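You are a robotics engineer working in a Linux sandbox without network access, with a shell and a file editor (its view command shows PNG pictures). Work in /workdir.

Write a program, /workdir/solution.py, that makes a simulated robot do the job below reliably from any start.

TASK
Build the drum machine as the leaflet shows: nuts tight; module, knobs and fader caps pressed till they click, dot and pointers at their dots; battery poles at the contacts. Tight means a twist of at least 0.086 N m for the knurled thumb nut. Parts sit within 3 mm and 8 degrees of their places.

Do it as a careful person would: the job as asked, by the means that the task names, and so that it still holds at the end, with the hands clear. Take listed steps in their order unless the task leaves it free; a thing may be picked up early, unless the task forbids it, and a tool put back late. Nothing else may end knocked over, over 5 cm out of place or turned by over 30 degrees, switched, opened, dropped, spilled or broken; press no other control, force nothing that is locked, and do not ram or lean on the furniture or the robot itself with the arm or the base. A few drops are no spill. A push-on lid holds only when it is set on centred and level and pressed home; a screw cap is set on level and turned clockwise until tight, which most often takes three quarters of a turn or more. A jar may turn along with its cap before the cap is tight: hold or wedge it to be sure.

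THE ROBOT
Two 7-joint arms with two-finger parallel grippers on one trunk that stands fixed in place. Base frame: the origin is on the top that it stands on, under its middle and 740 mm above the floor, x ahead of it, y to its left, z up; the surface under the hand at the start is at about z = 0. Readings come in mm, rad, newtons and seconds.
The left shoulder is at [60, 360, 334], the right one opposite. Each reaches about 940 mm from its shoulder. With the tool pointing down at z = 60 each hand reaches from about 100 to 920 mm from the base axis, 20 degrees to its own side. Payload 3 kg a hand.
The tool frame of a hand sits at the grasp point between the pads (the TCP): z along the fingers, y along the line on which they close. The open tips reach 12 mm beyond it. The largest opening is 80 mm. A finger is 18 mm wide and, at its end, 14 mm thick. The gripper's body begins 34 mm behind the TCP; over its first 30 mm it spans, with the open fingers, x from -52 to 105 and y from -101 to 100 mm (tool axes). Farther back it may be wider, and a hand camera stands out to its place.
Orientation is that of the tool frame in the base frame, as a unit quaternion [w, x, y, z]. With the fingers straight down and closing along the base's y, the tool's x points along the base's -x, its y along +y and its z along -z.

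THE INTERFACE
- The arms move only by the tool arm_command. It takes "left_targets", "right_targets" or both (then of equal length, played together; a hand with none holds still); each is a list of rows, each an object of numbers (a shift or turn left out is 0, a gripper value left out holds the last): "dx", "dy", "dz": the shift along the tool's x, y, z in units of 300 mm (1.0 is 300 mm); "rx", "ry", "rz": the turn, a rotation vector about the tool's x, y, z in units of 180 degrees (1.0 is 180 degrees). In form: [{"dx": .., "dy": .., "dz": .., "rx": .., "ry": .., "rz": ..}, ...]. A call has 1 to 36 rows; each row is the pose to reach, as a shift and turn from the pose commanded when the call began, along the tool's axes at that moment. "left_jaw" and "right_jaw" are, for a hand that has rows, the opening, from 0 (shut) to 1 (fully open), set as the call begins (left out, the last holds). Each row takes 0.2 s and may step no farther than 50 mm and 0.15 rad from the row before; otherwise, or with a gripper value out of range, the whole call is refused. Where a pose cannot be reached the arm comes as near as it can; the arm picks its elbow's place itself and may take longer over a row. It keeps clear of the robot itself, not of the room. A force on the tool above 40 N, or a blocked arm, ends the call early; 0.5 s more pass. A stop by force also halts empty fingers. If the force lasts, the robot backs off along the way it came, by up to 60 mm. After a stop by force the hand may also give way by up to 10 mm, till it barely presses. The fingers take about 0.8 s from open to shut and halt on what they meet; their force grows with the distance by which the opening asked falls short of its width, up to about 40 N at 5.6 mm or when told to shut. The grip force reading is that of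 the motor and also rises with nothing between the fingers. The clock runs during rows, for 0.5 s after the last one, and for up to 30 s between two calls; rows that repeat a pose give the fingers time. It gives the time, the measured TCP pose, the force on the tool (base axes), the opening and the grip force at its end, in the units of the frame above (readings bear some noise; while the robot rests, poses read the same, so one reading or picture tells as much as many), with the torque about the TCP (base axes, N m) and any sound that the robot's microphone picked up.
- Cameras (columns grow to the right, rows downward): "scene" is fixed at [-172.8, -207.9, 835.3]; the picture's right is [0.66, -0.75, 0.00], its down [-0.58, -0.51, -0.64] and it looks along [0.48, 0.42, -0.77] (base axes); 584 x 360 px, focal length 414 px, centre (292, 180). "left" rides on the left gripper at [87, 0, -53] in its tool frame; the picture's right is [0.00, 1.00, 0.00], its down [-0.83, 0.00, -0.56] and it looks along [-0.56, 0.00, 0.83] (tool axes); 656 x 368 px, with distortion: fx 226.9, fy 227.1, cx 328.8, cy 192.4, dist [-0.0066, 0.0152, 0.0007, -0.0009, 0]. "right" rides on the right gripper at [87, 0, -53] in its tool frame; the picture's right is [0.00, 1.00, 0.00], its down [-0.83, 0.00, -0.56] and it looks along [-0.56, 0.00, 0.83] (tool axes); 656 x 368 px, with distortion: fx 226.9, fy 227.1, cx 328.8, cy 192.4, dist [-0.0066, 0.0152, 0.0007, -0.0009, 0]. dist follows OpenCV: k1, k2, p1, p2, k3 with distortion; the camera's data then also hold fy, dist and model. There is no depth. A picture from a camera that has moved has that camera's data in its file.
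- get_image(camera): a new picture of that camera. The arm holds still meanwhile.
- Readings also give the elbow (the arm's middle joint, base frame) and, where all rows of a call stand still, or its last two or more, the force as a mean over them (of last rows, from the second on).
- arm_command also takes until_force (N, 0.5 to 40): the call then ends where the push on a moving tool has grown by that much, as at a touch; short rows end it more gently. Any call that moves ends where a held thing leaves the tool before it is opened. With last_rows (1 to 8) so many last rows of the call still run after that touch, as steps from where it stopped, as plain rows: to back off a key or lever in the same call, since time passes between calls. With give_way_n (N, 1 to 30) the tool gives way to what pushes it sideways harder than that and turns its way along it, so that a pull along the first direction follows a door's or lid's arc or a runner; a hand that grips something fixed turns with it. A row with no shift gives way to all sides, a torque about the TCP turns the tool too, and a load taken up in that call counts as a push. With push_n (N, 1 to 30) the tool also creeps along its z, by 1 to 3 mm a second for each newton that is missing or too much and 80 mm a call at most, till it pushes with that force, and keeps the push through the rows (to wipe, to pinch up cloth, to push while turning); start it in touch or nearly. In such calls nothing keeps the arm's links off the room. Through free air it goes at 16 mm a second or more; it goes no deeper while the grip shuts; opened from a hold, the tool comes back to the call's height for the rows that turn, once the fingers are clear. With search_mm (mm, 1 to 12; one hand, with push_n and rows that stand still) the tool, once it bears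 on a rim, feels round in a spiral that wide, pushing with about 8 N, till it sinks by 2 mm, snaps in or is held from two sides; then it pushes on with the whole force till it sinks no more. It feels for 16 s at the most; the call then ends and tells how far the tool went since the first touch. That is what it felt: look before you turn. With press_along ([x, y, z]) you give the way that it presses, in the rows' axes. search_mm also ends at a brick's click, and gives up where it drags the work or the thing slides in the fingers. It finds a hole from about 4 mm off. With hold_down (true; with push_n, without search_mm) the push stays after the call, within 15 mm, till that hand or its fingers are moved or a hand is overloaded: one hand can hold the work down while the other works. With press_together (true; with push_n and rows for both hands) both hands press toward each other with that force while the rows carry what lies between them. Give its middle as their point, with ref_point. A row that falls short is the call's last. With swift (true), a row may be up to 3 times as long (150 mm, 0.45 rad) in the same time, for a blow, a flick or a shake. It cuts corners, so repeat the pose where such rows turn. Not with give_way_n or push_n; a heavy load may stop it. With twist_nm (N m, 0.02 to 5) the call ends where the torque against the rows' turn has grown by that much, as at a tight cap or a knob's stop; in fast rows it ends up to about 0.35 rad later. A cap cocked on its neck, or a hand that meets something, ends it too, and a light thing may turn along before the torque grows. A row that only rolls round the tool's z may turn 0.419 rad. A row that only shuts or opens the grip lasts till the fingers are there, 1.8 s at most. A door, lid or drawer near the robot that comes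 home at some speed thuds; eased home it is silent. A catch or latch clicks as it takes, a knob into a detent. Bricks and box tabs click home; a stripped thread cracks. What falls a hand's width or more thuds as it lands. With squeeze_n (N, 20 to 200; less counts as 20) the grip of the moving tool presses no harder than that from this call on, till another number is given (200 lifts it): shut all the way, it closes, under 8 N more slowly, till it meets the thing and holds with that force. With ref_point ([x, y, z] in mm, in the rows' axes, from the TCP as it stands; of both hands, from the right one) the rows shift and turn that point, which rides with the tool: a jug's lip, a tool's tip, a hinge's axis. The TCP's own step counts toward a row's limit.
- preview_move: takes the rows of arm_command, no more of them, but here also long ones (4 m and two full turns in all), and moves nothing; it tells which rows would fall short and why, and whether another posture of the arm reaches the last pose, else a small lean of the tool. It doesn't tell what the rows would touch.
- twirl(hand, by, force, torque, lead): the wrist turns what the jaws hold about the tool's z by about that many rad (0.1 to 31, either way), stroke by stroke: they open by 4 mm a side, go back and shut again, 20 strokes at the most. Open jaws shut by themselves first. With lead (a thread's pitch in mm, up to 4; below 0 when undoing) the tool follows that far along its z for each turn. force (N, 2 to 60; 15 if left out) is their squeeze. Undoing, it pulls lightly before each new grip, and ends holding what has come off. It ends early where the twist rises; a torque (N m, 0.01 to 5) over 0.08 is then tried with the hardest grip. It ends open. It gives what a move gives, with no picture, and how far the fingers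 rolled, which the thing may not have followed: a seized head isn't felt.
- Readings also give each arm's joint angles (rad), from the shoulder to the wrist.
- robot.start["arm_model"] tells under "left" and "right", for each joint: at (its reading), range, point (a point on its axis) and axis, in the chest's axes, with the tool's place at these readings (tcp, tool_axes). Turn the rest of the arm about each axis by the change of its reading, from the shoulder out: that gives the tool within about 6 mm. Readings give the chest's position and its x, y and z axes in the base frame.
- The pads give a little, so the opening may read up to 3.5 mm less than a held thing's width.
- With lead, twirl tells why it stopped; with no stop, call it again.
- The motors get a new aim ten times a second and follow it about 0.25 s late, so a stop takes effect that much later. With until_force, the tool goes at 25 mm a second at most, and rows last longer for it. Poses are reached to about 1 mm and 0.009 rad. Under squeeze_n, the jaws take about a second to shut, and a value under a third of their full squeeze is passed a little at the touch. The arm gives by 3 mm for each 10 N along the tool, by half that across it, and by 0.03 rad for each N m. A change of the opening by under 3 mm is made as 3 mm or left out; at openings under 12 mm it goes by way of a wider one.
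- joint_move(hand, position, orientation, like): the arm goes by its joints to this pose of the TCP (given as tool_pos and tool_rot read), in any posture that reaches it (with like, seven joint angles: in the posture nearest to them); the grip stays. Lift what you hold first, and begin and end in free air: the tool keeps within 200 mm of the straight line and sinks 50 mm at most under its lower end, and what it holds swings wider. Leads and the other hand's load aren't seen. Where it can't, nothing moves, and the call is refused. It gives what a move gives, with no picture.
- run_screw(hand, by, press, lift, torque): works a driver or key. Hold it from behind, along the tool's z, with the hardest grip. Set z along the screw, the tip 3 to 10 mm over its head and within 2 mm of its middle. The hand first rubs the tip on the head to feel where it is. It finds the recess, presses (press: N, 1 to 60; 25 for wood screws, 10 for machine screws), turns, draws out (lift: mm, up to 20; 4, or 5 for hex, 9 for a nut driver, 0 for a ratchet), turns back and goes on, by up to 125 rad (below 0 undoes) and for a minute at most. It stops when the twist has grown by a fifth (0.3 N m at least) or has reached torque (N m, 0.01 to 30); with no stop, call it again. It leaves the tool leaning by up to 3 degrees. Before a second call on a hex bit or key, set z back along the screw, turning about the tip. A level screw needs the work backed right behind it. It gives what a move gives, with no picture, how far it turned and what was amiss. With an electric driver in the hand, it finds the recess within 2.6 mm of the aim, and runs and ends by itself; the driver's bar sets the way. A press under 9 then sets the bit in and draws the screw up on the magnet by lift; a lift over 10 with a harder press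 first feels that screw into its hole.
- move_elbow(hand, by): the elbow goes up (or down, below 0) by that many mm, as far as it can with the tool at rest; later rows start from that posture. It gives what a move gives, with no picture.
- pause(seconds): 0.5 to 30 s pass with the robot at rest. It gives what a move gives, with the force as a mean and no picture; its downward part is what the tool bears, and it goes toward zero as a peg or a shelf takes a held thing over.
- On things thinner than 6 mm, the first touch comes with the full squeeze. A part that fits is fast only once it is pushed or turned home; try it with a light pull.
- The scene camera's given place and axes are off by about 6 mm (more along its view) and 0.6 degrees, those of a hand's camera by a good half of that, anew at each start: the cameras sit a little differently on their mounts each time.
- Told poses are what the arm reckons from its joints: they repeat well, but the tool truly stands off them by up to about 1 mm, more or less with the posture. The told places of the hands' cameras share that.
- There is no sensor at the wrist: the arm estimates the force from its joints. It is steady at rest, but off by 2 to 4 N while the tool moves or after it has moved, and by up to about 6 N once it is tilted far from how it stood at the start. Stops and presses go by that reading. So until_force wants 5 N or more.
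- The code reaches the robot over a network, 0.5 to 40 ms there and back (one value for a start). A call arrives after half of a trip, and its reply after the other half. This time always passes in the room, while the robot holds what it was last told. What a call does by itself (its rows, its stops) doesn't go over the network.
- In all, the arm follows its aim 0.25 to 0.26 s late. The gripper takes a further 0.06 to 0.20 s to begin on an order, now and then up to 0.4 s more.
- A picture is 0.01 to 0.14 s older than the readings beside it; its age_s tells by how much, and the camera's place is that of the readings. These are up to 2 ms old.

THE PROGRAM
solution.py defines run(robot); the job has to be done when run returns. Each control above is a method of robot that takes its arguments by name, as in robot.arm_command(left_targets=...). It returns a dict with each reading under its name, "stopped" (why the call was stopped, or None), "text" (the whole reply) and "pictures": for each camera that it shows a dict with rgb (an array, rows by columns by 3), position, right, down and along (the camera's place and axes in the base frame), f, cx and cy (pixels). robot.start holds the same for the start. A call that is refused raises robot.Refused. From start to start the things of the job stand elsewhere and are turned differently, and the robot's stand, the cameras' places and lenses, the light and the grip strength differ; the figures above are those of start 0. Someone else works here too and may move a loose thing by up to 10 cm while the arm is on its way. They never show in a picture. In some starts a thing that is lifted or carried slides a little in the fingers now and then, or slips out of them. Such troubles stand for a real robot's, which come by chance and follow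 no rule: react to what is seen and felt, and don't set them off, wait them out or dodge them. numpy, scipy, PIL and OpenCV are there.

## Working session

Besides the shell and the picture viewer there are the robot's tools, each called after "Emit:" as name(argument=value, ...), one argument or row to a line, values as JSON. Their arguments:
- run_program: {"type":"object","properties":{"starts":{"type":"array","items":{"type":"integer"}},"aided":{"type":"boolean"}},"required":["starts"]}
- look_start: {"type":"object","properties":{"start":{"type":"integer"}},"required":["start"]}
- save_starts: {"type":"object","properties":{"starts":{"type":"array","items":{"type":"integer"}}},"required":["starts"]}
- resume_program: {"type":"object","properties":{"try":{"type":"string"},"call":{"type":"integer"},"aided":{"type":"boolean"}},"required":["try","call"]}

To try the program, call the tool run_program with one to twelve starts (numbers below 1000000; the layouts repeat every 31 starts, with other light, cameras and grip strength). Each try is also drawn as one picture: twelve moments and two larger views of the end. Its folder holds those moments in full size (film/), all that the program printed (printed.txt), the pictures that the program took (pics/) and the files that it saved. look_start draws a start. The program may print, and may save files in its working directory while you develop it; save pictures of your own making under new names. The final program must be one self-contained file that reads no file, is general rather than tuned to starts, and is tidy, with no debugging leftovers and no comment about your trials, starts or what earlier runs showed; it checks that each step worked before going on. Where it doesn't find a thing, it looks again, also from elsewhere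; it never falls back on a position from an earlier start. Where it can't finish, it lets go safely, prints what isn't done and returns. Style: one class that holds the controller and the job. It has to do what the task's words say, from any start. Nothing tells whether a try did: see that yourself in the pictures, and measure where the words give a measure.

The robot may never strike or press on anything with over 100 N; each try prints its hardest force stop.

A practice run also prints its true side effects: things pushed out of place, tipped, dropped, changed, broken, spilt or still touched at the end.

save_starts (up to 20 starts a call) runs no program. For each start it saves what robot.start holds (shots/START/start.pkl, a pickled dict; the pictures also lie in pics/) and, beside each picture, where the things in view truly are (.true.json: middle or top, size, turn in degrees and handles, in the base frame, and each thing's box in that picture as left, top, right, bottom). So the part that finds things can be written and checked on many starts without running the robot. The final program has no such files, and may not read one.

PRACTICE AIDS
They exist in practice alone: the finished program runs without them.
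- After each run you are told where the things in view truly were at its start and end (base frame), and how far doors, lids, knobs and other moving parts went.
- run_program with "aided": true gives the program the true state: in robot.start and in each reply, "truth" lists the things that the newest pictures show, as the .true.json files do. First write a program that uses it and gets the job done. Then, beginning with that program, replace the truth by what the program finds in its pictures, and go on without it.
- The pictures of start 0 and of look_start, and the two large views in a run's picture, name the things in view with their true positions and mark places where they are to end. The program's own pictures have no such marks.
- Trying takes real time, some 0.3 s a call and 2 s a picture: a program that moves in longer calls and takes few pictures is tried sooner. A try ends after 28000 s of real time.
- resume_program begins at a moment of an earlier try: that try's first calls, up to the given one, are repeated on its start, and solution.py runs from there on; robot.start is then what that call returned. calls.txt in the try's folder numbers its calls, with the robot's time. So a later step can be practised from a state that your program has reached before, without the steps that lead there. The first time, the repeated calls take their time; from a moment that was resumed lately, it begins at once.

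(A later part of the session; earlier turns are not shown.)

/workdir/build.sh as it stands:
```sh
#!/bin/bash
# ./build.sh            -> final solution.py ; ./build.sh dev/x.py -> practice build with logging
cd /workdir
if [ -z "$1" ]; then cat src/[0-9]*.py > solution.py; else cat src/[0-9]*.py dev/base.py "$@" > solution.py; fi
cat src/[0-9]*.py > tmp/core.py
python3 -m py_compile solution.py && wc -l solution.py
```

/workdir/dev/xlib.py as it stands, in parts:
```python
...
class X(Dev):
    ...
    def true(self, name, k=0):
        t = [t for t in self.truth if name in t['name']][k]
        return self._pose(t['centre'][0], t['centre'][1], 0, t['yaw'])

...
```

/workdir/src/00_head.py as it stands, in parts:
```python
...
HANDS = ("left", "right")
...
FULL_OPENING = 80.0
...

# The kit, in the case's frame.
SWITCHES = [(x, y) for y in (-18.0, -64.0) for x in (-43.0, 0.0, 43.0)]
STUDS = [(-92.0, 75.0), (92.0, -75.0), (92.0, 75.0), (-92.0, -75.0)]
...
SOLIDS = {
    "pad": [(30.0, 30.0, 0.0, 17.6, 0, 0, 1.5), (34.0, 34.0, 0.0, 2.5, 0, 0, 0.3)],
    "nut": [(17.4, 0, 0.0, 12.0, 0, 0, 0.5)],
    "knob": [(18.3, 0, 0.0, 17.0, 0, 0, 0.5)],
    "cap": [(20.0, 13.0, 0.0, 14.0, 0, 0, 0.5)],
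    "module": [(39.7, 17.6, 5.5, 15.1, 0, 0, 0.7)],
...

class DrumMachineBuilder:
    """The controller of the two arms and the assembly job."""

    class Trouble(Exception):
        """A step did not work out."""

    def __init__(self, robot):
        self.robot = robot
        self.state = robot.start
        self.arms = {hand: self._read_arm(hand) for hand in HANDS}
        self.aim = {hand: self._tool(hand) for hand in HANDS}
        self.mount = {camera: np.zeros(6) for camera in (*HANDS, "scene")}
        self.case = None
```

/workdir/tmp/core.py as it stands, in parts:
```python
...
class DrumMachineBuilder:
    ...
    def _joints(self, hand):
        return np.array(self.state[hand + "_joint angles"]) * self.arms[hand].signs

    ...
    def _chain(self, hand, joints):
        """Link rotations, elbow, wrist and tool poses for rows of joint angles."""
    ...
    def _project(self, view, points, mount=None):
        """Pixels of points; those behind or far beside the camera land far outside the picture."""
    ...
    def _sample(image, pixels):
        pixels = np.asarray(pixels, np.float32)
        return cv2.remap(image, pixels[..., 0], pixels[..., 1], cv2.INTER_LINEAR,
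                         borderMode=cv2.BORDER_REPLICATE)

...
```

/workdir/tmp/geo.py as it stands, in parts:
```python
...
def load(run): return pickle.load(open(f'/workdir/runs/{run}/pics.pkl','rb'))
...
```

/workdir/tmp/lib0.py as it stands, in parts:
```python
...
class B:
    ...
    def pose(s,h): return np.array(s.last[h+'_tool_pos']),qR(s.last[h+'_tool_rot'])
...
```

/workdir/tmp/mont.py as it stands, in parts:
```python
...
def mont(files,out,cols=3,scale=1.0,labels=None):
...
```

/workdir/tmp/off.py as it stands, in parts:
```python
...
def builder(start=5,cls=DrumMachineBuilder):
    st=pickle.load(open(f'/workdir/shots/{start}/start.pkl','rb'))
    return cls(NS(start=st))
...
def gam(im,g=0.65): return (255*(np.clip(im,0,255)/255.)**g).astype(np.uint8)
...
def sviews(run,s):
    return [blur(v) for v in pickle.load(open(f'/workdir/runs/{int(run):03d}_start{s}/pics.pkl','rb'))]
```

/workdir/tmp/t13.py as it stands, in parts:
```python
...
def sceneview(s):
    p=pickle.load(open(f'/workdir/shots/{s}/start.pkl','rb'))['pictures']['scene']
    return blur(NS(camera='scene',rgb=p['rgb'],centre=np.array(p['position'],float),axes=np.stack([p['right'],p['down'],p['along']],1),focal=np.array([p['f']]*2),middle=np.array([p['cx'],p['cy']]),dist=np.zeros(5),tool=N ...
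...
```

```bash
cd /workdir && cat dev/xlib.py dev/e13.py dev/e14.py && cat tmp/off.py tmp/m3.py tmp/t13.py
```

```text
PL = np.eye(6)[[0, 1, 5]]
XY = np.eye(6)[[0, 1]]


class X(Dev):
    def go(self, hand, pose):
        qs = self._solve(hand, pose)
        cost = self._strain(hand, qs) + 0.05 * np.abs(qs - self._joints(hand)).sum(1)
        return self._swing(hand, pose, qs[cost.argmin()])

    def true(self, name, k=0):
        t = [t for t in self.truth if name in t['name']][k]
        return self._pose(t['centre'][0], t['centre'][1], 0, t['yaw'])

    def logtruth(self, *names):
        for t in self.truth or []:
            if any(n in t['name'] for n in names):
                self.log('    TRUTH', t['name'], t['centre'], t['yaw'], t['tilt'], t['foot_top_z'])

    def pic(self, hand, tag):
        self.tag = tag
        return self._snap(hand)

    def calib(self, hand, case, yaws):
        E = self._board_edges(); shots = []
        for yaw, z in yaws:
            self.go(hand, self._down(case[0, 3], case[1, 3], z, yaw))
            v = self.pic(hand, 'calib'); shots.append((v, v.rgb[..., 0].copy(), lambda p: E, self._finger_mask(v)))
        f = self._fit(shots, case, PL, [8, 6, 4, 3, 2, 2], np.zeros(6))
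        self.mount[hand], self.case = f.mount, f.pose
        self.log('CAL', hand, self.show(f.pose), f.mount.tolist(), f.share)

    def fitpart(self, v, kind, pose, free=PL, reaches=(5, 3, 2)):
        g = self._fit([self._part_shot(v, kind)], pose, free, reaches)
        self.log('FIT', kind, self.show(g.pose), g.matched, round(g.share, 2))
        return g.pose

    def fitcase(self, v, hide=()):
        g = self._fit(self._case_shots(v, hide), self.case, PL, [4, 2, 2])
        self.log('FIT case', self.show(g.pose), g.matched, round(g.share, 2))
        return g.pose

    def known5(self):
        self.mount['left'] = np.array([2.3, 0.55, -3.6, -0.12, -0.08, 0.06]); self.mount['right'] = np.array([-2.06, 0.26, -2.13, 0.26, 0.27, -0.21]); self.case = self._pose(311.0, 30.2, 0, -90.15)

    def grab(self, h, kind, p, width, tip, gyaw=0, free=PL, squeeze=None):
        p0 = p
        self.go(h, p @ self._down(0, 0, 120, gyaw))
        self._line(h, p @ self._down(0, 0, 55, gyaw), opening=min(80, width + 20))
        p = self.fitpart(self.pic(h, kind + ' hover'), kind, p, free)
        self._line(h, p @ self._down(0, 0, TIP + tip, gyaw))
        self.pic(h, kind + ' before grip')
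        self._jaws(h, 0, **({'squeeze_n': squeeze} if squeeze else {}))
        v = self.pic(h, kind + ' gripped')
        held = np.linalg.inv(self._tool(h)) @ p; held[1, 3] = 0
        self._line(h, self._shifted(self.aim[h], z=80))
        if self.state[h + '_width'] < 2: raise self.Trouble('lost')
        self.pic(h, kind + ' lifted')
        return held

    def bring(self, h, kind, held, tgt, z):
        r = self.go(h, self._shifted(tgt @ np.linalg.inv(held), z=60))
        if r['stopped']: raise self.Trouble('lost')
        self._line(h, self._shifted(tgt @ np.linalg.inv(held), z=z + 10))
        self.pic(h, kind + ' over seat')
        self._line(h, self._shifted(tgt @ np.linalg.inv(held), z=z))
        self.log('  err', self._between(tgt, self._tool(h) @ held))

    def steps(self, h, held, tgt, n, dz=2, fmax=12):
        for k in range(n):
            r = self._line(h, self._shifted(self.aim[h], z=-dz), rest=2)
            self.log('  err', self._between(tgt, self._tool(h) @ held))
            if r['stopped'] or r[h + '_force'][2] > fmax: break

    def fetch(self, h, kind, name, p, width, tip, tgt, z, gyaw=0, free=PL, sym=360, **k):
        for _ in range(3):
            try:
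                held = self.grab(h, kind, p, width, tip, gyaw, free, **k)
                self.bring(h, kind, held, tgt, z)
                return held
            except self.Trouble:
                self._line(h, self._shifted(self.aim[h], z=60), opening=80)
                self.pic(h, 'lost')
                ts = [t for t in self.truth if name in t['name']]
                t = min(ts, key=lambda t: np.hypot(*(np.array(t['centre'][:2]) - self._tool(h)[:2, 3])))
                self.log('LOST', t)
                y0 = self._yaw(p)
                p = self._pose(*t['centre'][:2], 0, y0 if sym == 0 else y0 + (t['yaw'] - y0 + sym / 2) % sym - sym / 2)

    def preview(self, h, pose):
        tw = self._between(self.aim[h], pose).reshape(2, 3) @ self.aim[h][:3, :3] / [[300.], [180.]]
        t = time.time()
        r = self.robot.preview_move(**{h + '_targets': [dict(zip(("dx", "dy", "dz", "rx", "ry", "rz"), tw.ravel().tolist()))]})
        self.log('PREVIEW', h, self.show(pose), r['text'][-230:].split('(row 1:')[-1], round(time.time() - t, 1))


class E(X):
    def tol(self, h, held, tgt, z0, z1, errs):
        for e in errs:
            t = tgt @ self._pose(*e)
            self._line(h, self._shifted(t @ np.linalg.inv(held), z=z0))
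            self.log('TOL', e, 'err', self._between(tgt, self._tool(h) @ held))
            self._line(h, self._shifted(t @ np.linalg.inv(held), z=z1), step=2, rest=2)
            self.log('   -> err', self._between(tgt, self._tool(h) @ held))
            self._line(h, self._shifted(t @ np.linalg.inv(held), z=z0))

    def roll(self, h, deg, opening, wait, dz=0, **k):
        n = int(np.ceil(abs(deg) / 23.5)); a = self.aim[h]
        return self._play(h, [a] * wait + [self._twisted(a, np.array([0, 0, dz, 0, 0, deg * (i + 1) / n])) for i in range(n)], opening, **k)

    def main(self):
        self.known5(); h = 'right'
        self.case = self._pose(310.7, 29.4, 0, -90.15)
        self._line(h, self._shifted(self.aim[h], z=40))
        p = self._pose(315, -161, 0, 180)
        tgt = self.case @ self._pose(92, -75, 43.5, 270)
        held = self.fetch(h, 'nut', 'nut', p, 17.4, 3, tgt, 8, free=XY, sym=0)
        self._line(h, self._shifted(tgt @ np.linalg.inv(held), z=-1), step=3, rest=2)
        lo, hi = self.arms[h].limits[6] + [0.25, -0.25]
        def see():
            self.pic(h, 'nut'); self.log('   TRUTH', [(t['centre'], t['yaw'], t['foot_top_z']) for t in self.truth if ('nut' in t['name'] and t['centre'][2] > 20 and t['centre'][0] < 300)])
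        def tw(**k):
            self._call('twirl', hand=h, **k); self.aim[h] = self._tool(h); see()
        for k in range(8):
            r = self.roll(h, -np.degrees(hi - self._joints(h)[6]), 0, 2 if k else 0)
            see()
            self.roll(h, np.degrees(self._joints(h)[6] - lo) - (100 if k in (1, 7) else 0), 26, 1)
            if k == 0: self._line(h, self._shifted(self.aim[h], z=-3.5))
            if k == 1: tw(by=0.8, torque=0.12, force=40, lead=0.8)
        for t in (0.12, 0.16, 0.2, 0.3):
            tw(by=0.8, torque=t, force=40, lead=0.8)
        self._line(h, self._shifted(self.aim[h], z=50))
        p = self._pose(481, 4, 0, 19)
        tgt = self.case @ self._pose(18, 68, 40)
        held = self.fetch(h, 'knob', 'knob', p, 18.3, 5, tgt, 15, gyaw=180, free=XY, sym=360)
        q = self.fitpart(self.pic(h, 'knob near'), 'plate', self.case @ self._pose(0, 0, 36))
        tgt = q @ self._pose(18, 68, 4)
        self.tol(h, held, tgt, 14, 8, [(1.2, 0), (0, 1.2), (-1.2, 0), (2, 0), (0, -2), (0, 0, 0, 20)])
        self._line(h, self._shifted(tgt @ self._pose(0, 0, 0, 20) @ np.linalg.inv(held), z=3), step=3)
        self._play(h, [self.aim[h]] * 10, push_n=24); self.pic(h, 'k'); self.logtruth('knob')
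        self._line(h, self._twisted(self.aim[h], np.array([0, 0, 9, 0, 0, -20.]))); self.pic(h, 'k'); self.logtruth('knob')
        self._jaws(h, 26)
        self._line(h, self._shifted(self.aim[h], z=60))
        p = self._pose(423, -154, 0, -64 + 180)
        tgt = q @ self._pose(87, 12, 4, 180)
        held = self.fetch(h, 'cap', 'cap', p, 13, 3, tgt, 12, gyaw=0, sym=180)
        self.tol(h, held, tgt, 11, 5, [(1.2, 0), (0, 1.2), (-1.2, 0), (0, -1.2), (2, 0), (0, -2), (0, 2)])
        self.pic(h, 'cap')


JOB = E


class E(X):
    def look(self, h, x, y):
        best = None
        for yaw in range(-180, 180, 30):
            p = self._down(0, 0, 0, yaw, 30); p[:3, 3] = np.array([x, y, 440.]) - p[:3, :3] @ [87, 0, -53]
            qs = self._solve(h, p)
            if len(qs):
                c = self._strain(h, qs) + 0.1 * np.abs(qs - self._joints(h)).sum(1)
                if best is None or c.min() < best[0]: best = c.min(), p, qs[c.argmin()]
        try:
            self._swing(h, best[1], best[2])
        except self.Trouble:
            return
        self.pic(h, 'survey')

    def main(self):
        self.log(time.time())
        for c in ('scene', 'left', 'right'): self.pic(c, 'start')
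        for h in HANDS: self._line(h, self._shifted(self.aim[h], z=380 - self.aim[h][2, 3]))
        self.look('left', 330, 620)
        for x, y in ((280, -130), (600, -140), (600, -470), (330, -620)): self.look('right', x, y)
        self.pic('scene', 'survey')
        for x, y in ((600, 470), (600, 140), (280, 130)): self.look('left', x, y)
        self.log(time.time())


JOB = E
import sys,pickle,numpy as np,cv2
sys.path.insert(0,'/workdir/tmp')
from types import SimpleNamespace as NS
from core import *
from mont import mont
np.set_printoptions(precision=2, suppress=True, linewidth=220)
def builder(start=5,cls=DrumMachineBuilder):
    st=pickle.load(open(f'/workdir/shots/{start}/start.pkl','rb'))
    return cls(NS(start=st))
def blur(v):
    w=NS(**vars(v)); w.raw=v.rgb; w.rgb=cv2.GaussianBlur(v.rgb.astype(np.float32),(0,0),.6); w.light=cv2.GaussianBlur((v.rgb.astype(np.float32)/255)**2.2,(0,0),.6); return w
def views(run):
    import glob
    d=glob.glob(f'/workdir/runs/{int(run):03d}_*')[0]
    return [blur(v) for v in pickle.load(open(d+'/pics.pkl','rb'))]
def oldview(p):
    T=np.eye(4); T[:3,3],T[:3,:3]=p[p['cam']+'_pose']
    return blur(NS(camera=p['cam'],rgb=p['rgb'],centre=np.array(p['position'],float),axes=np.stack([p['right'],p['down'],p['along']],1),focal=np.array([p['f'],p.get('fy',p['f'])]),middle=np.array([p['cx'],p['cy']]),dist=np.array(p.get('dist',np.zeros(5))),tool=T,width=p[p['cam']+'_w'],tag=p['tag']))
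def gam(im,g=0.65): return (255*(np.clip(im,0,255)/255.)**g).astype(np.uint8)
def crop(b,v,centre,half=40,s=5,pts=(),g=.65,mount=None):
    u=b._project(v,centre,mount); x0,y0=u-half
    M=np.array([[s,0,-x0*s],[0,s,-y0*s]],float)
    im=np.ascontiguousarray(gam(cv2.warpAffine(v.raw,M,(int(2*half*s),)*2,flags=cv2.INTER_CUBIC),g)[...,::-1])
    for P,col in pts:
        for q in (b._project(v,P,mount) if P.shape[1]==3 else P): cv2.circle(im,(int(round((q[0]-x0)*s)),int(round((q[1]-y0)*s))),1,col,-1)
    return im
def ortho(b,v,pose,box,s=4,z=0,g=.65):
    x0,x1,y0,y1=box
    X,Y=np.meshgrid(x0+(np.arange(int((x1-x0)*s))+.5)/s,y1-(np.arange(int((y1-y0)*s))+.5)/s)
    uv=b._project(v,b._apply(pose,np.stack([X,Y,np.full_like(X,z)],-1))).astype(np.float32)
    return np.ascontiguousarray(gam(cv2.remap(v.raw,uv[...,0],uv[...,1],cv2.INTER_CUBIC),g)[...,::-1])
def sh(b,p): return f"{p[:3,3]} y{b._yaw(p):.2f} t{np.degrees(np.arccos(min(1,abs(p[2,2])))):.1f}"
def sviews(run,s):
    return [blur(v) for v in pickle.load(open(f'/workdir/runs/{int(run):03d}_start{s}/pics.pkl','rb'))]
from off import *
V=views(sys.argv[1]); cols=int(sys.argv[2]); sc=float(sys.argv[3]); idx=[int(a) for a in sys.argv[4:]]
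mont([np.ascontiguousarray(gam(V[k].raw,.75)[::-1,::-1,::-1]) for k in idx],'/workdir/tmp/a.png',cols,sc,[f"{k} {V[k].tag}" for k in idx])
from off import *
def sceneview(s):
    p=pickle.load(open(f'/workdir/shots/{s}/start.pkl','rb'))['pictures']['scene']
    return blur(NS(camera='scene',rgb=p['rgb'],centre=np.array(p['position'],float),axes=np.stack([p['right'],p['down'],p['along']],1),focal=np.array([p['f']]*2),middle=np.array([p['cx'],p['cy']]),dist=np.zeros(5),tool=None,width=0))
if __name__=='__main__':
  b=builder(); ims=[]; S=(0,8,14,27,24,17)
  for s in S:
    v=sceneview(s); im=np.ascontiguousarray(cv2.resize(gam(v.raw,.7)[...,::-1],None,fx=1.5,fy=1.5))
    for z in range(0,800,100):
        for x,col in((0,(0,0,255)),(-100,(0,255,255))):
            u=b._project(v,np.array([x,0,z]))*1.5; cv2.circle(im,tuple(int(c) for c in u),3,col,-1)
    ims.append(im)
  mont(ims,'/workdir/tmp/a.png',2,1,[str(s) for s in S])
```

View /workdir/start0/pics/000_scene.png

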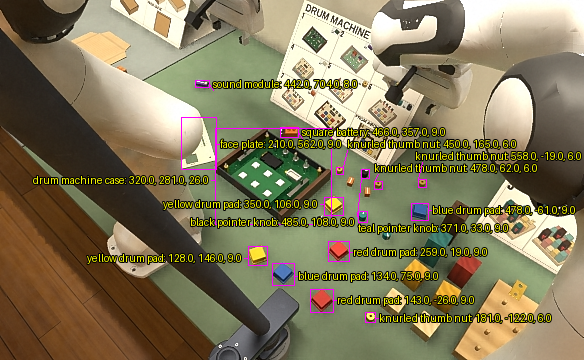

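```bash
cd /workdir && ls shots/0 shots/0/pics && python3 -c "
import json
d=json.load(open('shots/0/pics/000_scene.true.json'))
print(type(d), d.keys() if isinstance(d,dict) else '')
for k,v in d.items():
    if isinstance(v,list):
        for t in v: print(t)
    else: print(k,v)
"; ls runs | tail -20; ls tmp
```

```text
shots/0:
pics
start.pkl

shots/0/pics:
000_left.json
000_left.png
000_left.true.json
000_right.json
000_right.png
000_right.true.json
000_scene.json
000_scene.png
000_scene.true.json
<class 'dict'> dict_keys(['time_s', 'things'])
time_s 0.0
{'name': 'drum machine case', 'centre': [320.0, 281.0, 26.0], 'size': [234.0, 186.0, 52.0], 'yaw': -90.0, 'tilt': 0, 'foot_top_z': [0.0, 52.0], 'box': [215, 128, 331, 224]}
{'name': 'square battery', 'centre': [466.0, 357.0, 9.0], 'size': [49.0, 26.0, 17.0], 'yaw': -48.0, 'tilt': 0, 'foot_top_z': [0.0, 17.0], 'box': [280, 127, 298, 137]}
{'name': 'red drum pad', 'centre': [259.0, 19.0, 9.0], 'size': [34.0, 34.0, 18.0], 'yaw': 81.0, 'tilt': 0, 'foot_top_z': [0.0, 18.0], 'box': [328, 241, 349, 261]}
{'name': 'blue drum pad', 'centre': [134.0, 75.0, 9.0], 'size': [34.0, 34.0, 18.0], 'yaw': -90.0, 'tilt': 0, 'foot_top_z': [0.0, 18.0], 'box': [272, 263, 294, 285]}
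{'name': 'yellow drum pad', 'centre': [350.0, 106.0, 9.0], 'size': [34.0, 34.0, 18.0], 'yaw': -10.0, 'tilt': 0, 'foot_top_z': [0.0, 18.0], 'box': [324, 197, 343, 215]}
{'name': 'blue drum pad', 'centre': [478.0, -61.0, 9.0], 'size': [34.0, 34.0, 18.0], 'yaw': 114.0, 'tilt': 0, 'foot_top_z': [0.0, 18.0], 'box': [411, 203, 428, 220]}
{'name': 'yellow drum pad', 'centre': [128.0, 146.0, 9.0], 'size': [34.0, 34.0, 18.0], 'yaw': -118.0, 'tilt': 0, 'foot_top_z': [0.0, 18.0], 'box': [248, 246, 267, 265]}
{'name': 'red drum pad', 'centre': [143.0, -26.0, 9.0], 'size': [34.0, 34.0, 18.0], 'yaw': 173.0, 'tilt': 0, 'foot_top_z': [0.0, 18.0], 'box': [310, 289, 333, 312]}
{'name': 'face plate', 'centre': [210.0, 562.0, 9.0], 'size': [208.0, 180.0, 18.0], 'yaw': -28.0, 'tilt': 0, 'foot_top_z': [0.0, 18.0], 'box': [181, 117, 216, 169]}
{'name': 'sound module', 'centre': [442.0, 704.0, 8.0], 'size': [40.0, 18.0, 15.0], 'yaw': 118.0, 'tilt': 0, 'foot_top_z': [0.0, 15.0], 'box': [195, 80, 209, 87]}
{'name': 'knurled thumb nut', 'centre': [478.0, 62.0, 6.0], 'size': [18.0, 17.0, 12.0], 'yaw': -100.0, 'tilt': 0, 'foot_top_z': [0.0, 12.0], 'box': [374, 181, 382, 189]}
{'name': 'knurled thumb nut', 'centre': [181.0, -122.0, 6.0], 'size': [18.0, 17.0, 12.0], 'yaw': 113.0, 'tilt': 0, 'foot_top_z': [0.0, 12.0], 'box': [365, 312, 375, 322]}
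{'name': 'knurled thumb nut', 'centre': [558.0, -19.0, 6.0], 'size': [18.0, 17.0, 12.0], 'yaw': -24.0, 'tilt': 0, 'foot_top_z': [0.0, 12.0], 'box': [418, 179, 426, 187]}
{'name': 'knurled thumb nut', 'centre': [450.0, 165.0, 6.0], 'size': [18.0, 17.0, 12.0], 'yaw': 102.0, 'tilt': 0, 'foot_top_z': [0.0, 12.0], 'box': [336, 167, 343, 174]}
{'name': 'black pointer knob', 'centre': [485.0, 108.0, 9.0], 'size': [19.0, 19.0, 17.0], 'yaw': -103.0, 'tilt': 0, 'foot_top_z': [0.0, 17.0], 'box': [361, 169, 369, 178]}
{'name': 'teal pointer knob', 'centre': [371.0, 33.0, 9.0], 'size': [19.0, 19.0, 17.0], 'yaw': -67.0, 'tilt': 0, 'foot_top_z': [0.0, 17.0], 'box': [358, 211, 367, 222]}
017_start5
018_start5
019_start5
020_start5
021_start5
022_start5
023_start5
024_start5
025_start0
025_start1
025_start10
025_start11
025_start2
025_start3
025_start4
025_start5
025_start6
025_start7
025_start8
025_start9
a.png
b.png
battery.png
core.py
d5.pkl
geo.py
kin.py
lib0.py
m2.py
m3.py
module.png
mont.py
off.py
pfit.py
t1.py
t10.py
t11.py
t12.py
t13.py
t14.py
t2.py
t3.py
t4.py
t5.py
t6.py
t7.py
t8.py
t9.py
```

```bash
cd /workdir/tmp && cat mont.py && cat > t15.py <<'E'
from off import *
V=sviews(25,int(sys.argv[1])); idx=[int(a) for a in sys.argv[2:]]
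for k in idx: print(k,V[k].camera,V[k].centre,V[k].axes[:,2])
mont([np.ascontiguousarray(V[k].raw[...,::-1]) for k in idx],'/workdir/tmp/a.png',2,1,[f"{k} {V[k].camera}" for k in idx])
E
python3 t15.py 5 3 4 5 7 9 11
```

```text
import sys,cv2,numpy as np
def mont(files,out,cols=3,scale=1.0,labels=None):
    ims=[cv2.imread(f) if isinstance(f,str) else f for f in files]
    ims=[cv2.resize(i,None,fx=scale,fy=scale,interpolation=cv2.INTER_CUBIC if scale>1 else cv2.INTER_AREA) for i in ims]
    h=max(i.shape[0] for i in ims); w=max(i.shape[1] for i in ims)
    rows=(len(ims)+cols-1)//cols
    M=np.zeros((rows*h,cols*w,3),np.uint8)
    for k,i in enumerate(ims):
        r,c=divmod(k,cols); M[r*h:r*h+i.shape[0],c*w:c*w+i.shape[1]]=i
        lab=labels[k] if labels else (files[k][-28:] if isinstance(files[k],str) else str(k))
        cv2.putText(M,lab,(c*w+3,r*h+14),0,0.45,(0,255,255),1)
    cv2.imwrite(out,M)
if __name__=='__main__':
    mont(sys.argv[4:],sys.argv[1],int(sys.argv[2]),float(sys.argv[3]))
3 left [329.7 621.4 441.7] [ 0.04  0.06 -1.  ]
4 right [ 280.9 -129.8  440.3] [ 0.06  0.04 -1.  ]
5 right [ 559.8 -123.4  457.4] [ 0.06  0.05 -1.  ]
7 right [ 554.7 -163.3  459.6] [ 0.06  0.04 -1.  ]
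9 left [565.7 512.4 449.9] [ 0.05  0.04 -1.  ]
11 left [552.  506.5 450.9] [ 0.05  0.05 -1.  ]
```

View /workdir/tmp/a.png

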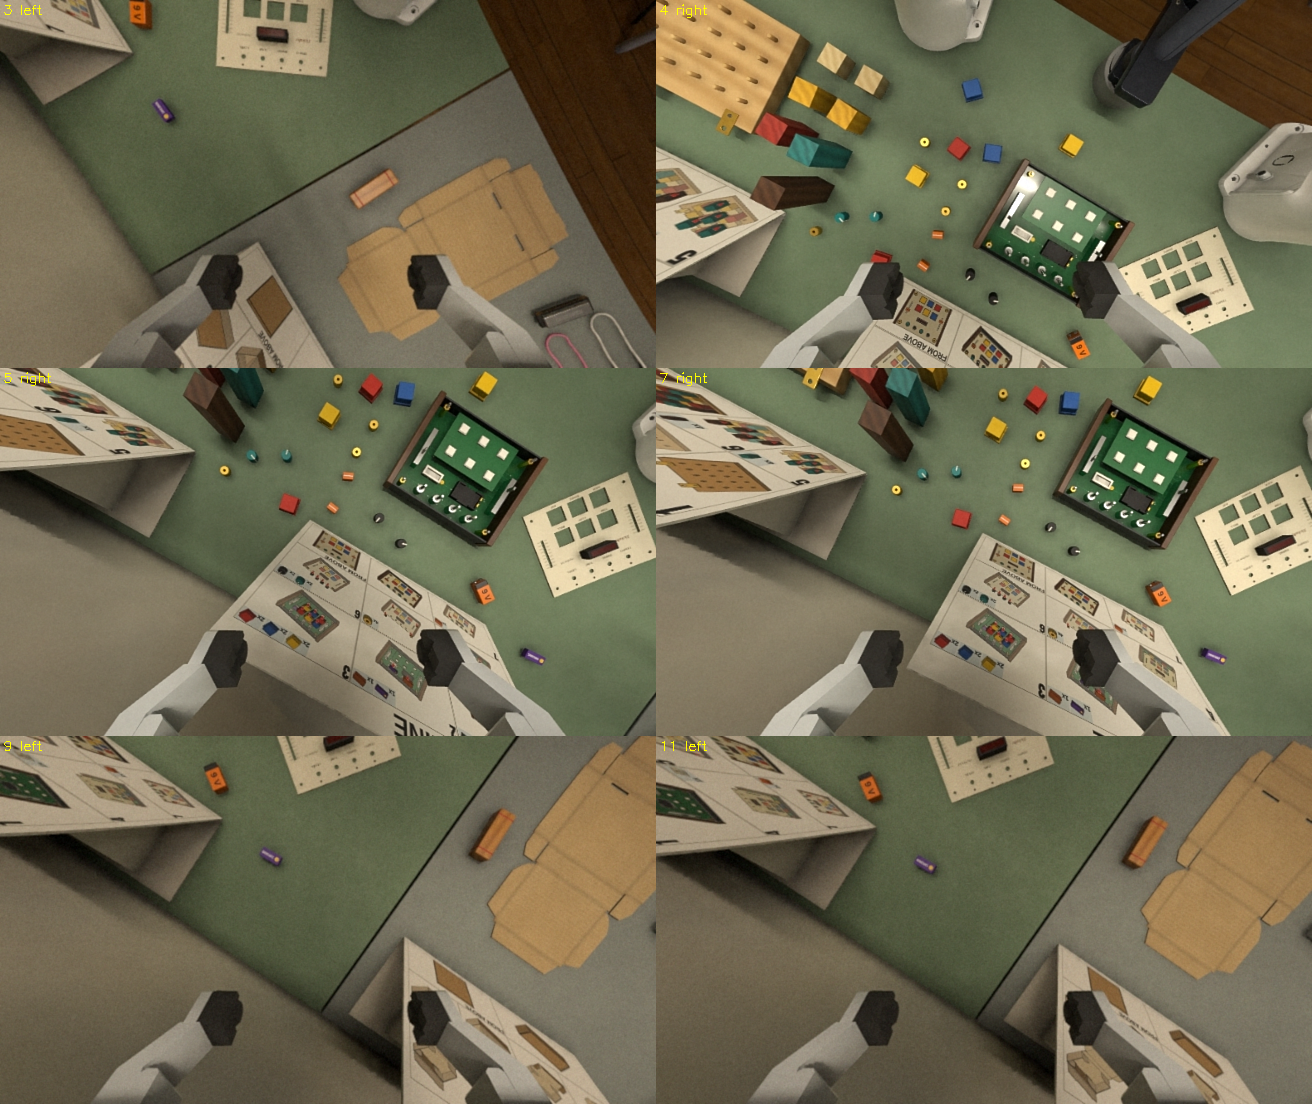

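```bash
cd /workdir/tmp && cat > truth.py <<'E'
import json,glob,numpy as np
def things(s):
    out={}
    for c in ('scene','left','right'):
        for t in json.load(open(f'/workdir/shots/{s}/pics/000_{c}.true.json'))['things']:
            out[(t['name'],tuple(t['centre']))]=t
    return list(out.values())
E
cat > t16.py <<'E'
from t13 import *
from truth import things
import collections
b=builder()
R=collections.defaultdict(list)
for s in range(31):
    T=things(s)
    for t in T: R[t['name']].append(t['centre'][:2])
    v=sceneview(s)
    X,Y=np.meshgrid(np.arange(100,450,10.),np.arange(-300,300,10.))
    px=b._sample(v.rgb,b._project(v,np.stack([X,Y,0*X],-1))).reshape(-1,3)
    c=[t for t in T if 'case' in t['name']]
    sm=[t for t in T if max(t['size'])<60]
    P=np.array([t['centre'][:2] for t in sm]); D=np.linalg.norm(P[:,None]-P,axis=2)+1e3*np.eye(len(P))
    print(s,len(T),np.median(px,0).round(),c[0]['centre'][:2] if c else None,c[0]['yaw'] if c else None,'mind',D.min().round(), 'yrange',P[:,1].min(),P[:,1].max())
for k,v in R.items(): v=np.array(v); print(k,len(v),v.min(0),v.max(0))
E
python3 t16.py; grep -h "joint" ../runs/025_start5/log.txt | cut -c1-260
```

```text
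0 16 [125. 136.  99.] [320.0, 281.0] -90.0 mind 47.0 yrange -122.0 704.0
1 16 [ 85. 103.  81.] [320.0, 85.0] -90.0 mind 69.0 yrange -253.0 160.0
2 16 [83. 88. 63.] [320.0, 285.0] -90.0 mind 42.0 yrange -9.0 534.0
3 16 [83. 92. 68.] [317.0, 93.0] -90.0 mind 60.0 yrange -234.0 371.0
4 16 [ 94. 102.  76.] [270.0, 88.0] -172.0 mind 54.0 yrange -274.0 438.0
5 16 [87. 97. 72.] [310.0, 31.0] -90.0 mind 60.0 yrange -362.0 363.0
6 16 [ 95. 100.  71.] [231.0, 91.0] 4.0 mind 60.0 yrange -301.0 396.0
7 16 [78. 86. 63.] [319.0, 167.0] -91.0 mind 55.0 yrange -169.0 316.0
8 16 [ 97. 106.  80.] [314.0, -88.0] -91.0 mind 56.0 yrange -448.0 184.0
9 16 [78. 87. 69.] [209.0, 112.0] -148.0 mind 63.0 yrange -270.0 370.0
10 16 [87. 96. 70.] [320.0, 285.0] -90.0 mind 53.0 yrange -86.0 607.0
11 16 [91. 93. 69.] [312.0, 97.0] -91.0 mind 63.0 yrange -325.0 169.0
12 16 [81. 86. 61.] [322.0, 281.0] -89.0 mind 46.0 yrange -96.0 481.0
13 16 [88. 96. 72.] [302.0, 85.0] -93.0 mind 52.0 yrange -200.0 369.0
14 16 [87. 97. 75.] [316.0, 106.0] -90.0 mind 53.0 yrange -291.0 282.0
15 16 [87. 91. 68.] [307.0, 95.0] -90.0 mind 61.0 yrange -278.0 362.0
16 16 [105. 108.  79.] [314.0, -26.0] -82.0 mind 44.0 yrange -398.0 246.0
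17 16 [ 95. 102.  74.] [320.0, -115.0] -90.0 mind 48.0 yrange -471.0 162.0
18 16 [90. 94. 68.] [270.0, 85.0] -90.0 mind 61.0 yrange -241.0 396.0
19 16 [82. 92. 73.] [320.0, 85.0] -90.0 mind 53.0 yrange -294.0 414.0
20 16 [86. 99. 79.] [276.0, 21.0] -177.0 mind 53.0 yrange -360.0 283.0
21 16 [105. 117.  89.] [353.0, -9.0] -174.0 mind 53.0 yrange -343.0 297.0
22 16 [ 95. 104.  77.] [271.0, 127.0] -157.0 mind 45.0 yrange -279.0 364.0
23 16 [ 94. 102.  77.] [294.0, 64.0] -89.0 mind 48.0 yrange -277.0 353.0
24 16 [ 91. 100.  78.] [295.0, 321.0] -111.0 mind 55.0 yrange -89.0 619.0
25 16 [82. 89. 68.] [361.0, 83.0] -179.0 mind 56.0 yrange -284.0 457.0
26 16 [119. 134.  99.] [308.0, 101.0] -85.0 mind 43.0 yrange -302.0 400.0
27 16 [90. 96. 73.] [320.0, 85.0] -90.0 mind 48.0 yrange -275.0 335.0
28 16 [ 93. 104.  77.] [264.0, 126.0] -6.0 mind 59.0 yrange -273.0 216.0
29 16 [77. 81. 58.] [333.0, 206.0] -87.0 mind 58.0 yrange -169.0 566.0
30 16 [ 95. 104.  75.] [315.0, 52.0] -92.0 mind 60.0 yrange -299.0 316.0
drum machine case 31 [ 209. -115.] [361. 321.]
square battery 31 [143.  -6.] [570. 619.]
red drum pad 59 [  47. -471.] [628. 322.]
blue drum pad 61 [  53. -389.] [582. 204.]
yellow drum pad 60 [  15. -433.] [599. 195.]
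face plate 31 [171. 176.] [391. 625.]
sound module 30 [335. 111.] [649. 704.]
knurled thumb nut 117 [  83. -452.] [620. 268.]
black pointer knob 36 [ 235. -295.] [493. 199.]
teal pointer knob 35 [ 260. -444.] [512.  59.]
fader cap 3 [ 370. -117.] [444. -64.]
drum machine leaflet 2 [626. -31.] [629.  85.]
  #6 joint l {} -> [353.9 662.9 350.8] y60.2 t30.1 F[0.5, -0.9, 1.1] T[0.02, -0.04, 0.02] w80.0 g0.1 q[ 0.87 -0.06 -0.02  2.05 -0.1   1.67 -0.18] t5 r2.0  
  #8 joint r {} -> [ 322.5 -104.7  351.2] y30.0 t30.0 F[0.9, -0.3, 0.2] T[-0.06, 0.17, -0.11] w80.0 g0.1 q[ 0.68 -0.23  0.03  2.24  0.1   1.65  0.17] t7 r1.4  
  #10 joint r {} -> [600.7 -96.8 368.1] y30.8 t30.0 F[1.4, -0.4, 0.2] T[-0.05, 0.18, 0.03] w80.0 g0.2 q[ 0.5   0.56 -0.06  1.14 -0.    1.96 -0.1 ] t10 r2.1 STOP stopped (right hand): the arm was blocked (hand on something outside); the commanded pose is now th
  #12 joint r {} -> [588.  -96.4 368. ] y31.3 t29.9 F[1.6, -0.3, -0.2] T[0.04, 0.1, 0.01] w80.0 g0.0 q[ 0.51  0.5  -0.05  1.23 -0.    1.93 -0.09] t12 r1.5 STOP stopped (right hand): the arm was blocked (hand on something outside); the commanded pose is now the
  #14 joint r {} -> [ 597.1 -139.9  370.5] y27.4 t30.1 F[1.8, 0.0, -0.1] T[-0.02, 0.23, 0.05] w80.0 g0.1 q[ 0.46  0.47 -0.08  1.28 -0.01  1.92 -0.1 ] t13 r1.1 STOP stopped (right hand): the arm was blocked (hand on something outside); the commanded pose is now
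  #17 joint l {} -> [604.6 539.6 358.7] y34.8 t30.4 F[1.0, -1.6, 1.3] T[0.07, 0.0, -0.14] w80.0 g0.0 q[ 0.37  0.42 -0.    1.38 -0.12  1.86 -0.25] t15 r1.9 STOP stopped (left hand): the arm was blocked (hand on something outside); the commanded pose is now the 
  #19 joint l {} -> [604.4 539.3 359. ] y35.0 t30.4 F[0.6, -0.3, 1.1] T[0.0, -0.06, -0.08] w80.0 g0.1 q[ 0.36  0.42 -0.    1.38 -0.12  1.86 -0.25] t16 r0.9 STOP stopped (left hand): the arm was blocked (hand on something outside); the commanded pose is now the
  #21 joint l {} -> [591.  533.5 359.9] y34.5 t30.5 F[0.5, 1.0, 1.0] T[-0.21, -0.02, 0.13] w80.0 g0.1 q[ 0.36  0.37 -0.    1.46 -0.12  1.83 -0.24] t18 r1.4 STOP stopped (left hand): the arm was blocked; the commanded pose is now the measured one the left wrist
```

```bash
cd /workdir && python3 - <<'E'
import re
h=open('src/00_head.py').read()
h=h.replace('''
# The kit, in the case's frame.''','''
# Spheres that cover an arm and its hand, as (link, x, y, z, radius). Link 2 is placed from the
# shoulder, 3 from the elbow, 4 and 5 from the wrist and 6 is the tool's frame.
ARM_SPHERES = np.array(
    [(0, 0, y, 0, 58) for y in (-62, 62)] + [(2, 0, 0, z, 60) for z in (110, 210)]
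    + [(2, 82, y, 316, 58) for y in (-50, 50)] + [(3, -82, 0, z, 58) for z in (80, 150)]
    + [(4, 0, 55, -120, 42), (4, 0, 62, -10, 52), (5, 0, 0, 0, 52)]
    + [(6, 0, 0, z, 48) for z in (-240, -185, -130)] + [(6, 0, y, -66, 32) for y in (-72, -36, 0, 36, 72)]
    + [(6, 0, y, z, 16) for y in (-87, 87) for z in (-48, -85)]
    + [(6, -32, 0, -65, 22), (6, 55, 0, -70, 20), (6, 92, 0, -66, 21)], float)
# Those of a shut finger, as (x, y, z, radius) in the tool's frame.
FINGER_SPHERES = np.array([(-4, 7, 5, 7.5), (4, 7, 5, 7.5), (0, 9, -7, 10), (0, 14, -22, 14)], float)
# The camera's post between the arms.
POST_SPHERES = np.array([(0, 0, z, 47) for z in (0, 40)] + [(x, 0, 92, 28) for x in range(-110, 60, 20)]
                        + [(-0.255 * z, 0, 100 + z, 22) for z in range(0, 900, 30)], float)

# The map of the room: its corner, cell size and extent, and the heights at which it is carved.
MAP_CORNER = np.array([-100.0, -1000.0])
MAP_CELL = 5.0
MAP_SHAPE = (200, 420)
MAP_LEVELS = np.r_[0:130:10, 140:300:20].astype(float)

# The kit, in the case's frame.''')
h=h.replace('''        self.case = None
''','''        self.case = None
        self.loose = []
        self.wall = 700.0
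        self.solid = np.ones((len(MAP_LEVELS), *MAP_SHAPE), bool)
        self.distances = np.zeros(self.solid.shape, np.float32)
''')
open('src/00_head.py','w').write(h)
E
cat > src/25_room.py <<'E'
    # ------------------------------------------------------------------ room to move in

    def _spheres(self, hand, joints, opening=FULL_OPENING, load=None):
        """Middles and radii of the spheres that cover an arm, its fingers and points of a load."""
        chain = self._chain(hand, joints)
        fingers = FINGER_SPHERES + [0, opening / 2, 0, 0]
        extra = [fingers, fingers * [1, -1, 1, 1]] + ([] if load is None else [np.c_[load, np.ones(len(load))]])
        model = np.vstack([ARM_SPHERES, np.insert(np.vstack(extra), 0, 6, axis=1)])
        link = model[:, 0].astype(int)
        shoulder = np.broadcast_to(self.arms[hand].shoulder, chain.elbow.shape)
        origins = np.stack([shoulder] * 3 + [chain.elbow, chain.wrist, chain.wrist, chain.tool[:, :3, 3]], 1)
        turns = np.stack(chain.links, 1)
        return origins[:, link] + np.einsum("nsij,sj->nsi", turns[:, link], model[:, 1:4]), model[:, 4]

    def _base_spheres(self, hand):
        x, y, _ = self.arms[hand].shoulder
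        return np.array([(x, y, 20, 72), (x - 75, y, 40, 85), (x, y, 90, 66), (x, y, 160, 62), (x, y, 230, 62),
                         (x, y, 300, 62)], float)

    @staticmethod
    def _gap(middles, radii, others):
        """For each row of spheres, the least distance to some other spheres."""
        squares = ((middles ** 2).sum(2)[..., None] - 2 * middles @ others[:, :3].T + (others[:, :3] ** 2).sum(1))
        return (np.sqrt(np.maximum(squares, 0)) - radii[:, None] - others[:, 3]).min((1, 2))

    def _robot_gap(self, hand, middles, radii, other_joints=None):
        """How far an arm stays from the other one, from the post and from its own base."""
        other = self._other(hand)
        theirs, sizes = self._spheres(other, self._joints(other) if other_joints is None else other_joints)
        rest = np.vstack([np.c_[theirs[0], sizes], self._base_spheres(other), POST_SPHERES])
        own = np.vstack([self._base_spheres(hand)] + [np.c_[middles[:1, :2].mean(1), [[62.0]]]])
        upper = np.linalg.norm(middles[:, 8:, None] - middles[:, None, :3], axis=3) - radii[8:, None] - radii[:3]
        return np.minimum.reduce([self._gap(middles, radii, rest), self._gap(middles[:, 8:], radii[8:], own),
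                                  upper.min((1, 2))])

    def _room_gap(self, middles, radii, ignore=()):
        """How far spheres stay from the wall, from what the map holds and from the things of the kit."""
        gap = (self.wall - middles[..., 0] - radii).min(1)
        middles, radii = middles[:, 4:], radii[4:]
        cells = np.round((middles[..., :2] - MAP_CORNER) / MAP_CELL).astype(int)
        cells = np.clip(cells, 0, np.array(MAP_SHAPE) - 1)
        above = np.maximum(middles[..., 2] - MAP_LEVELS[:, None, None] - 10, 0)
        mapped = np.hypot(self.distances[:, cells[..., 0], cells[..., 1]], above).min(0)
        gap = np.minimum(gap, (mapped - radii).min(1))
        low = middles[..., 2].min(0) - radii < 110
        if low.any():
            for thing in self._things():
                if not any(thing is other for other in ignore):
                    gap = np.minimum(gap, (self._distance(thing, middles[:, low]) - radii[low]).min(1))
        return gap

    def _distance(self, thing, points):
        """Distances of points from a thing, below zero inside it."""
        local = (points - thing.pose[:3, 3]) @ thing.pose[:3, :3]
        least = np.inf
        for length, width, foot, top, x, y, _ in BULK.get(thing.kind, SOLIDS[thing.kind]):
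            out = np.abs(local - [x, y, (foot + top) / 2]) - [length / 2, width / 2, (top - foot) / 2]
            if not width:
                out[..., :2] = np.stack([np.linalg.norm(local[..., :2], axis=-1) - length / 2, -np.abs(out[..., 1])], -1)
            least = np.minimum(least, np.linalg.norm(np.maximum(out, 0), axis=-1) + np.minimum(out.max(-1), 0))
        return least

    def _things(self):
        return self.loose + ([self.case] if self.case else [])

    @staticmethod
    def _other(hand):
        return HANDS[hand == "left"]

E
python3 - <<'E'
h=open('/workdir/src/00_head.py').read()
h=h.replace('''}


class Drum''','''}
# The case with all that it may come to hold.
BULK = {"case": [(234.0, 186.0, 0.0, 57.0, 0, 0, 0.0)]}


class Drum''')
open('/workdir/src/00_head.py','w').write(h)
E
./build.sh >/dev/null; cd tmp; cat > t17.py <<'E'
from t13 import *
ims=[]
b=builder()
def draw(v,J):
    im=np.ascontiguousarray(cv2.resize(gam(v.raw,.7)[...,::-1],None,fx=1.25,fy=1.25))
    S=[POST_SPHERES]
    for h in HANDS:
        m,r=b._spheres(h,J[h]); S+= [np.c_[m[0],r],b._base_spheres(h)]
    for k,s in enumerate(S):
        for p in s:
            d=(p[:3]-v.centre)@v.axes[:,2]
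            if d<p[3]+30: continue
            u=b._project(v,p[:3])*1.25
            cv2.circle(im,(int(u[0]),int(u[1])),int(1.25*v.focal[0]*p[3]/d),[(0,0,255),(255,0,0),(0,200,0),(255,0,255),(0,200,0)][k],1)
    return im
for s,k in ((5,8),(0,8),(8,8),(3,0),(5,4),(8,4)):
    v=sviews(25,s)[k]; ims.append(draw(v,v.joints))
mont(ims,'a.png',2,1)
E
python3 t17.py
```

```text
(no output)
```

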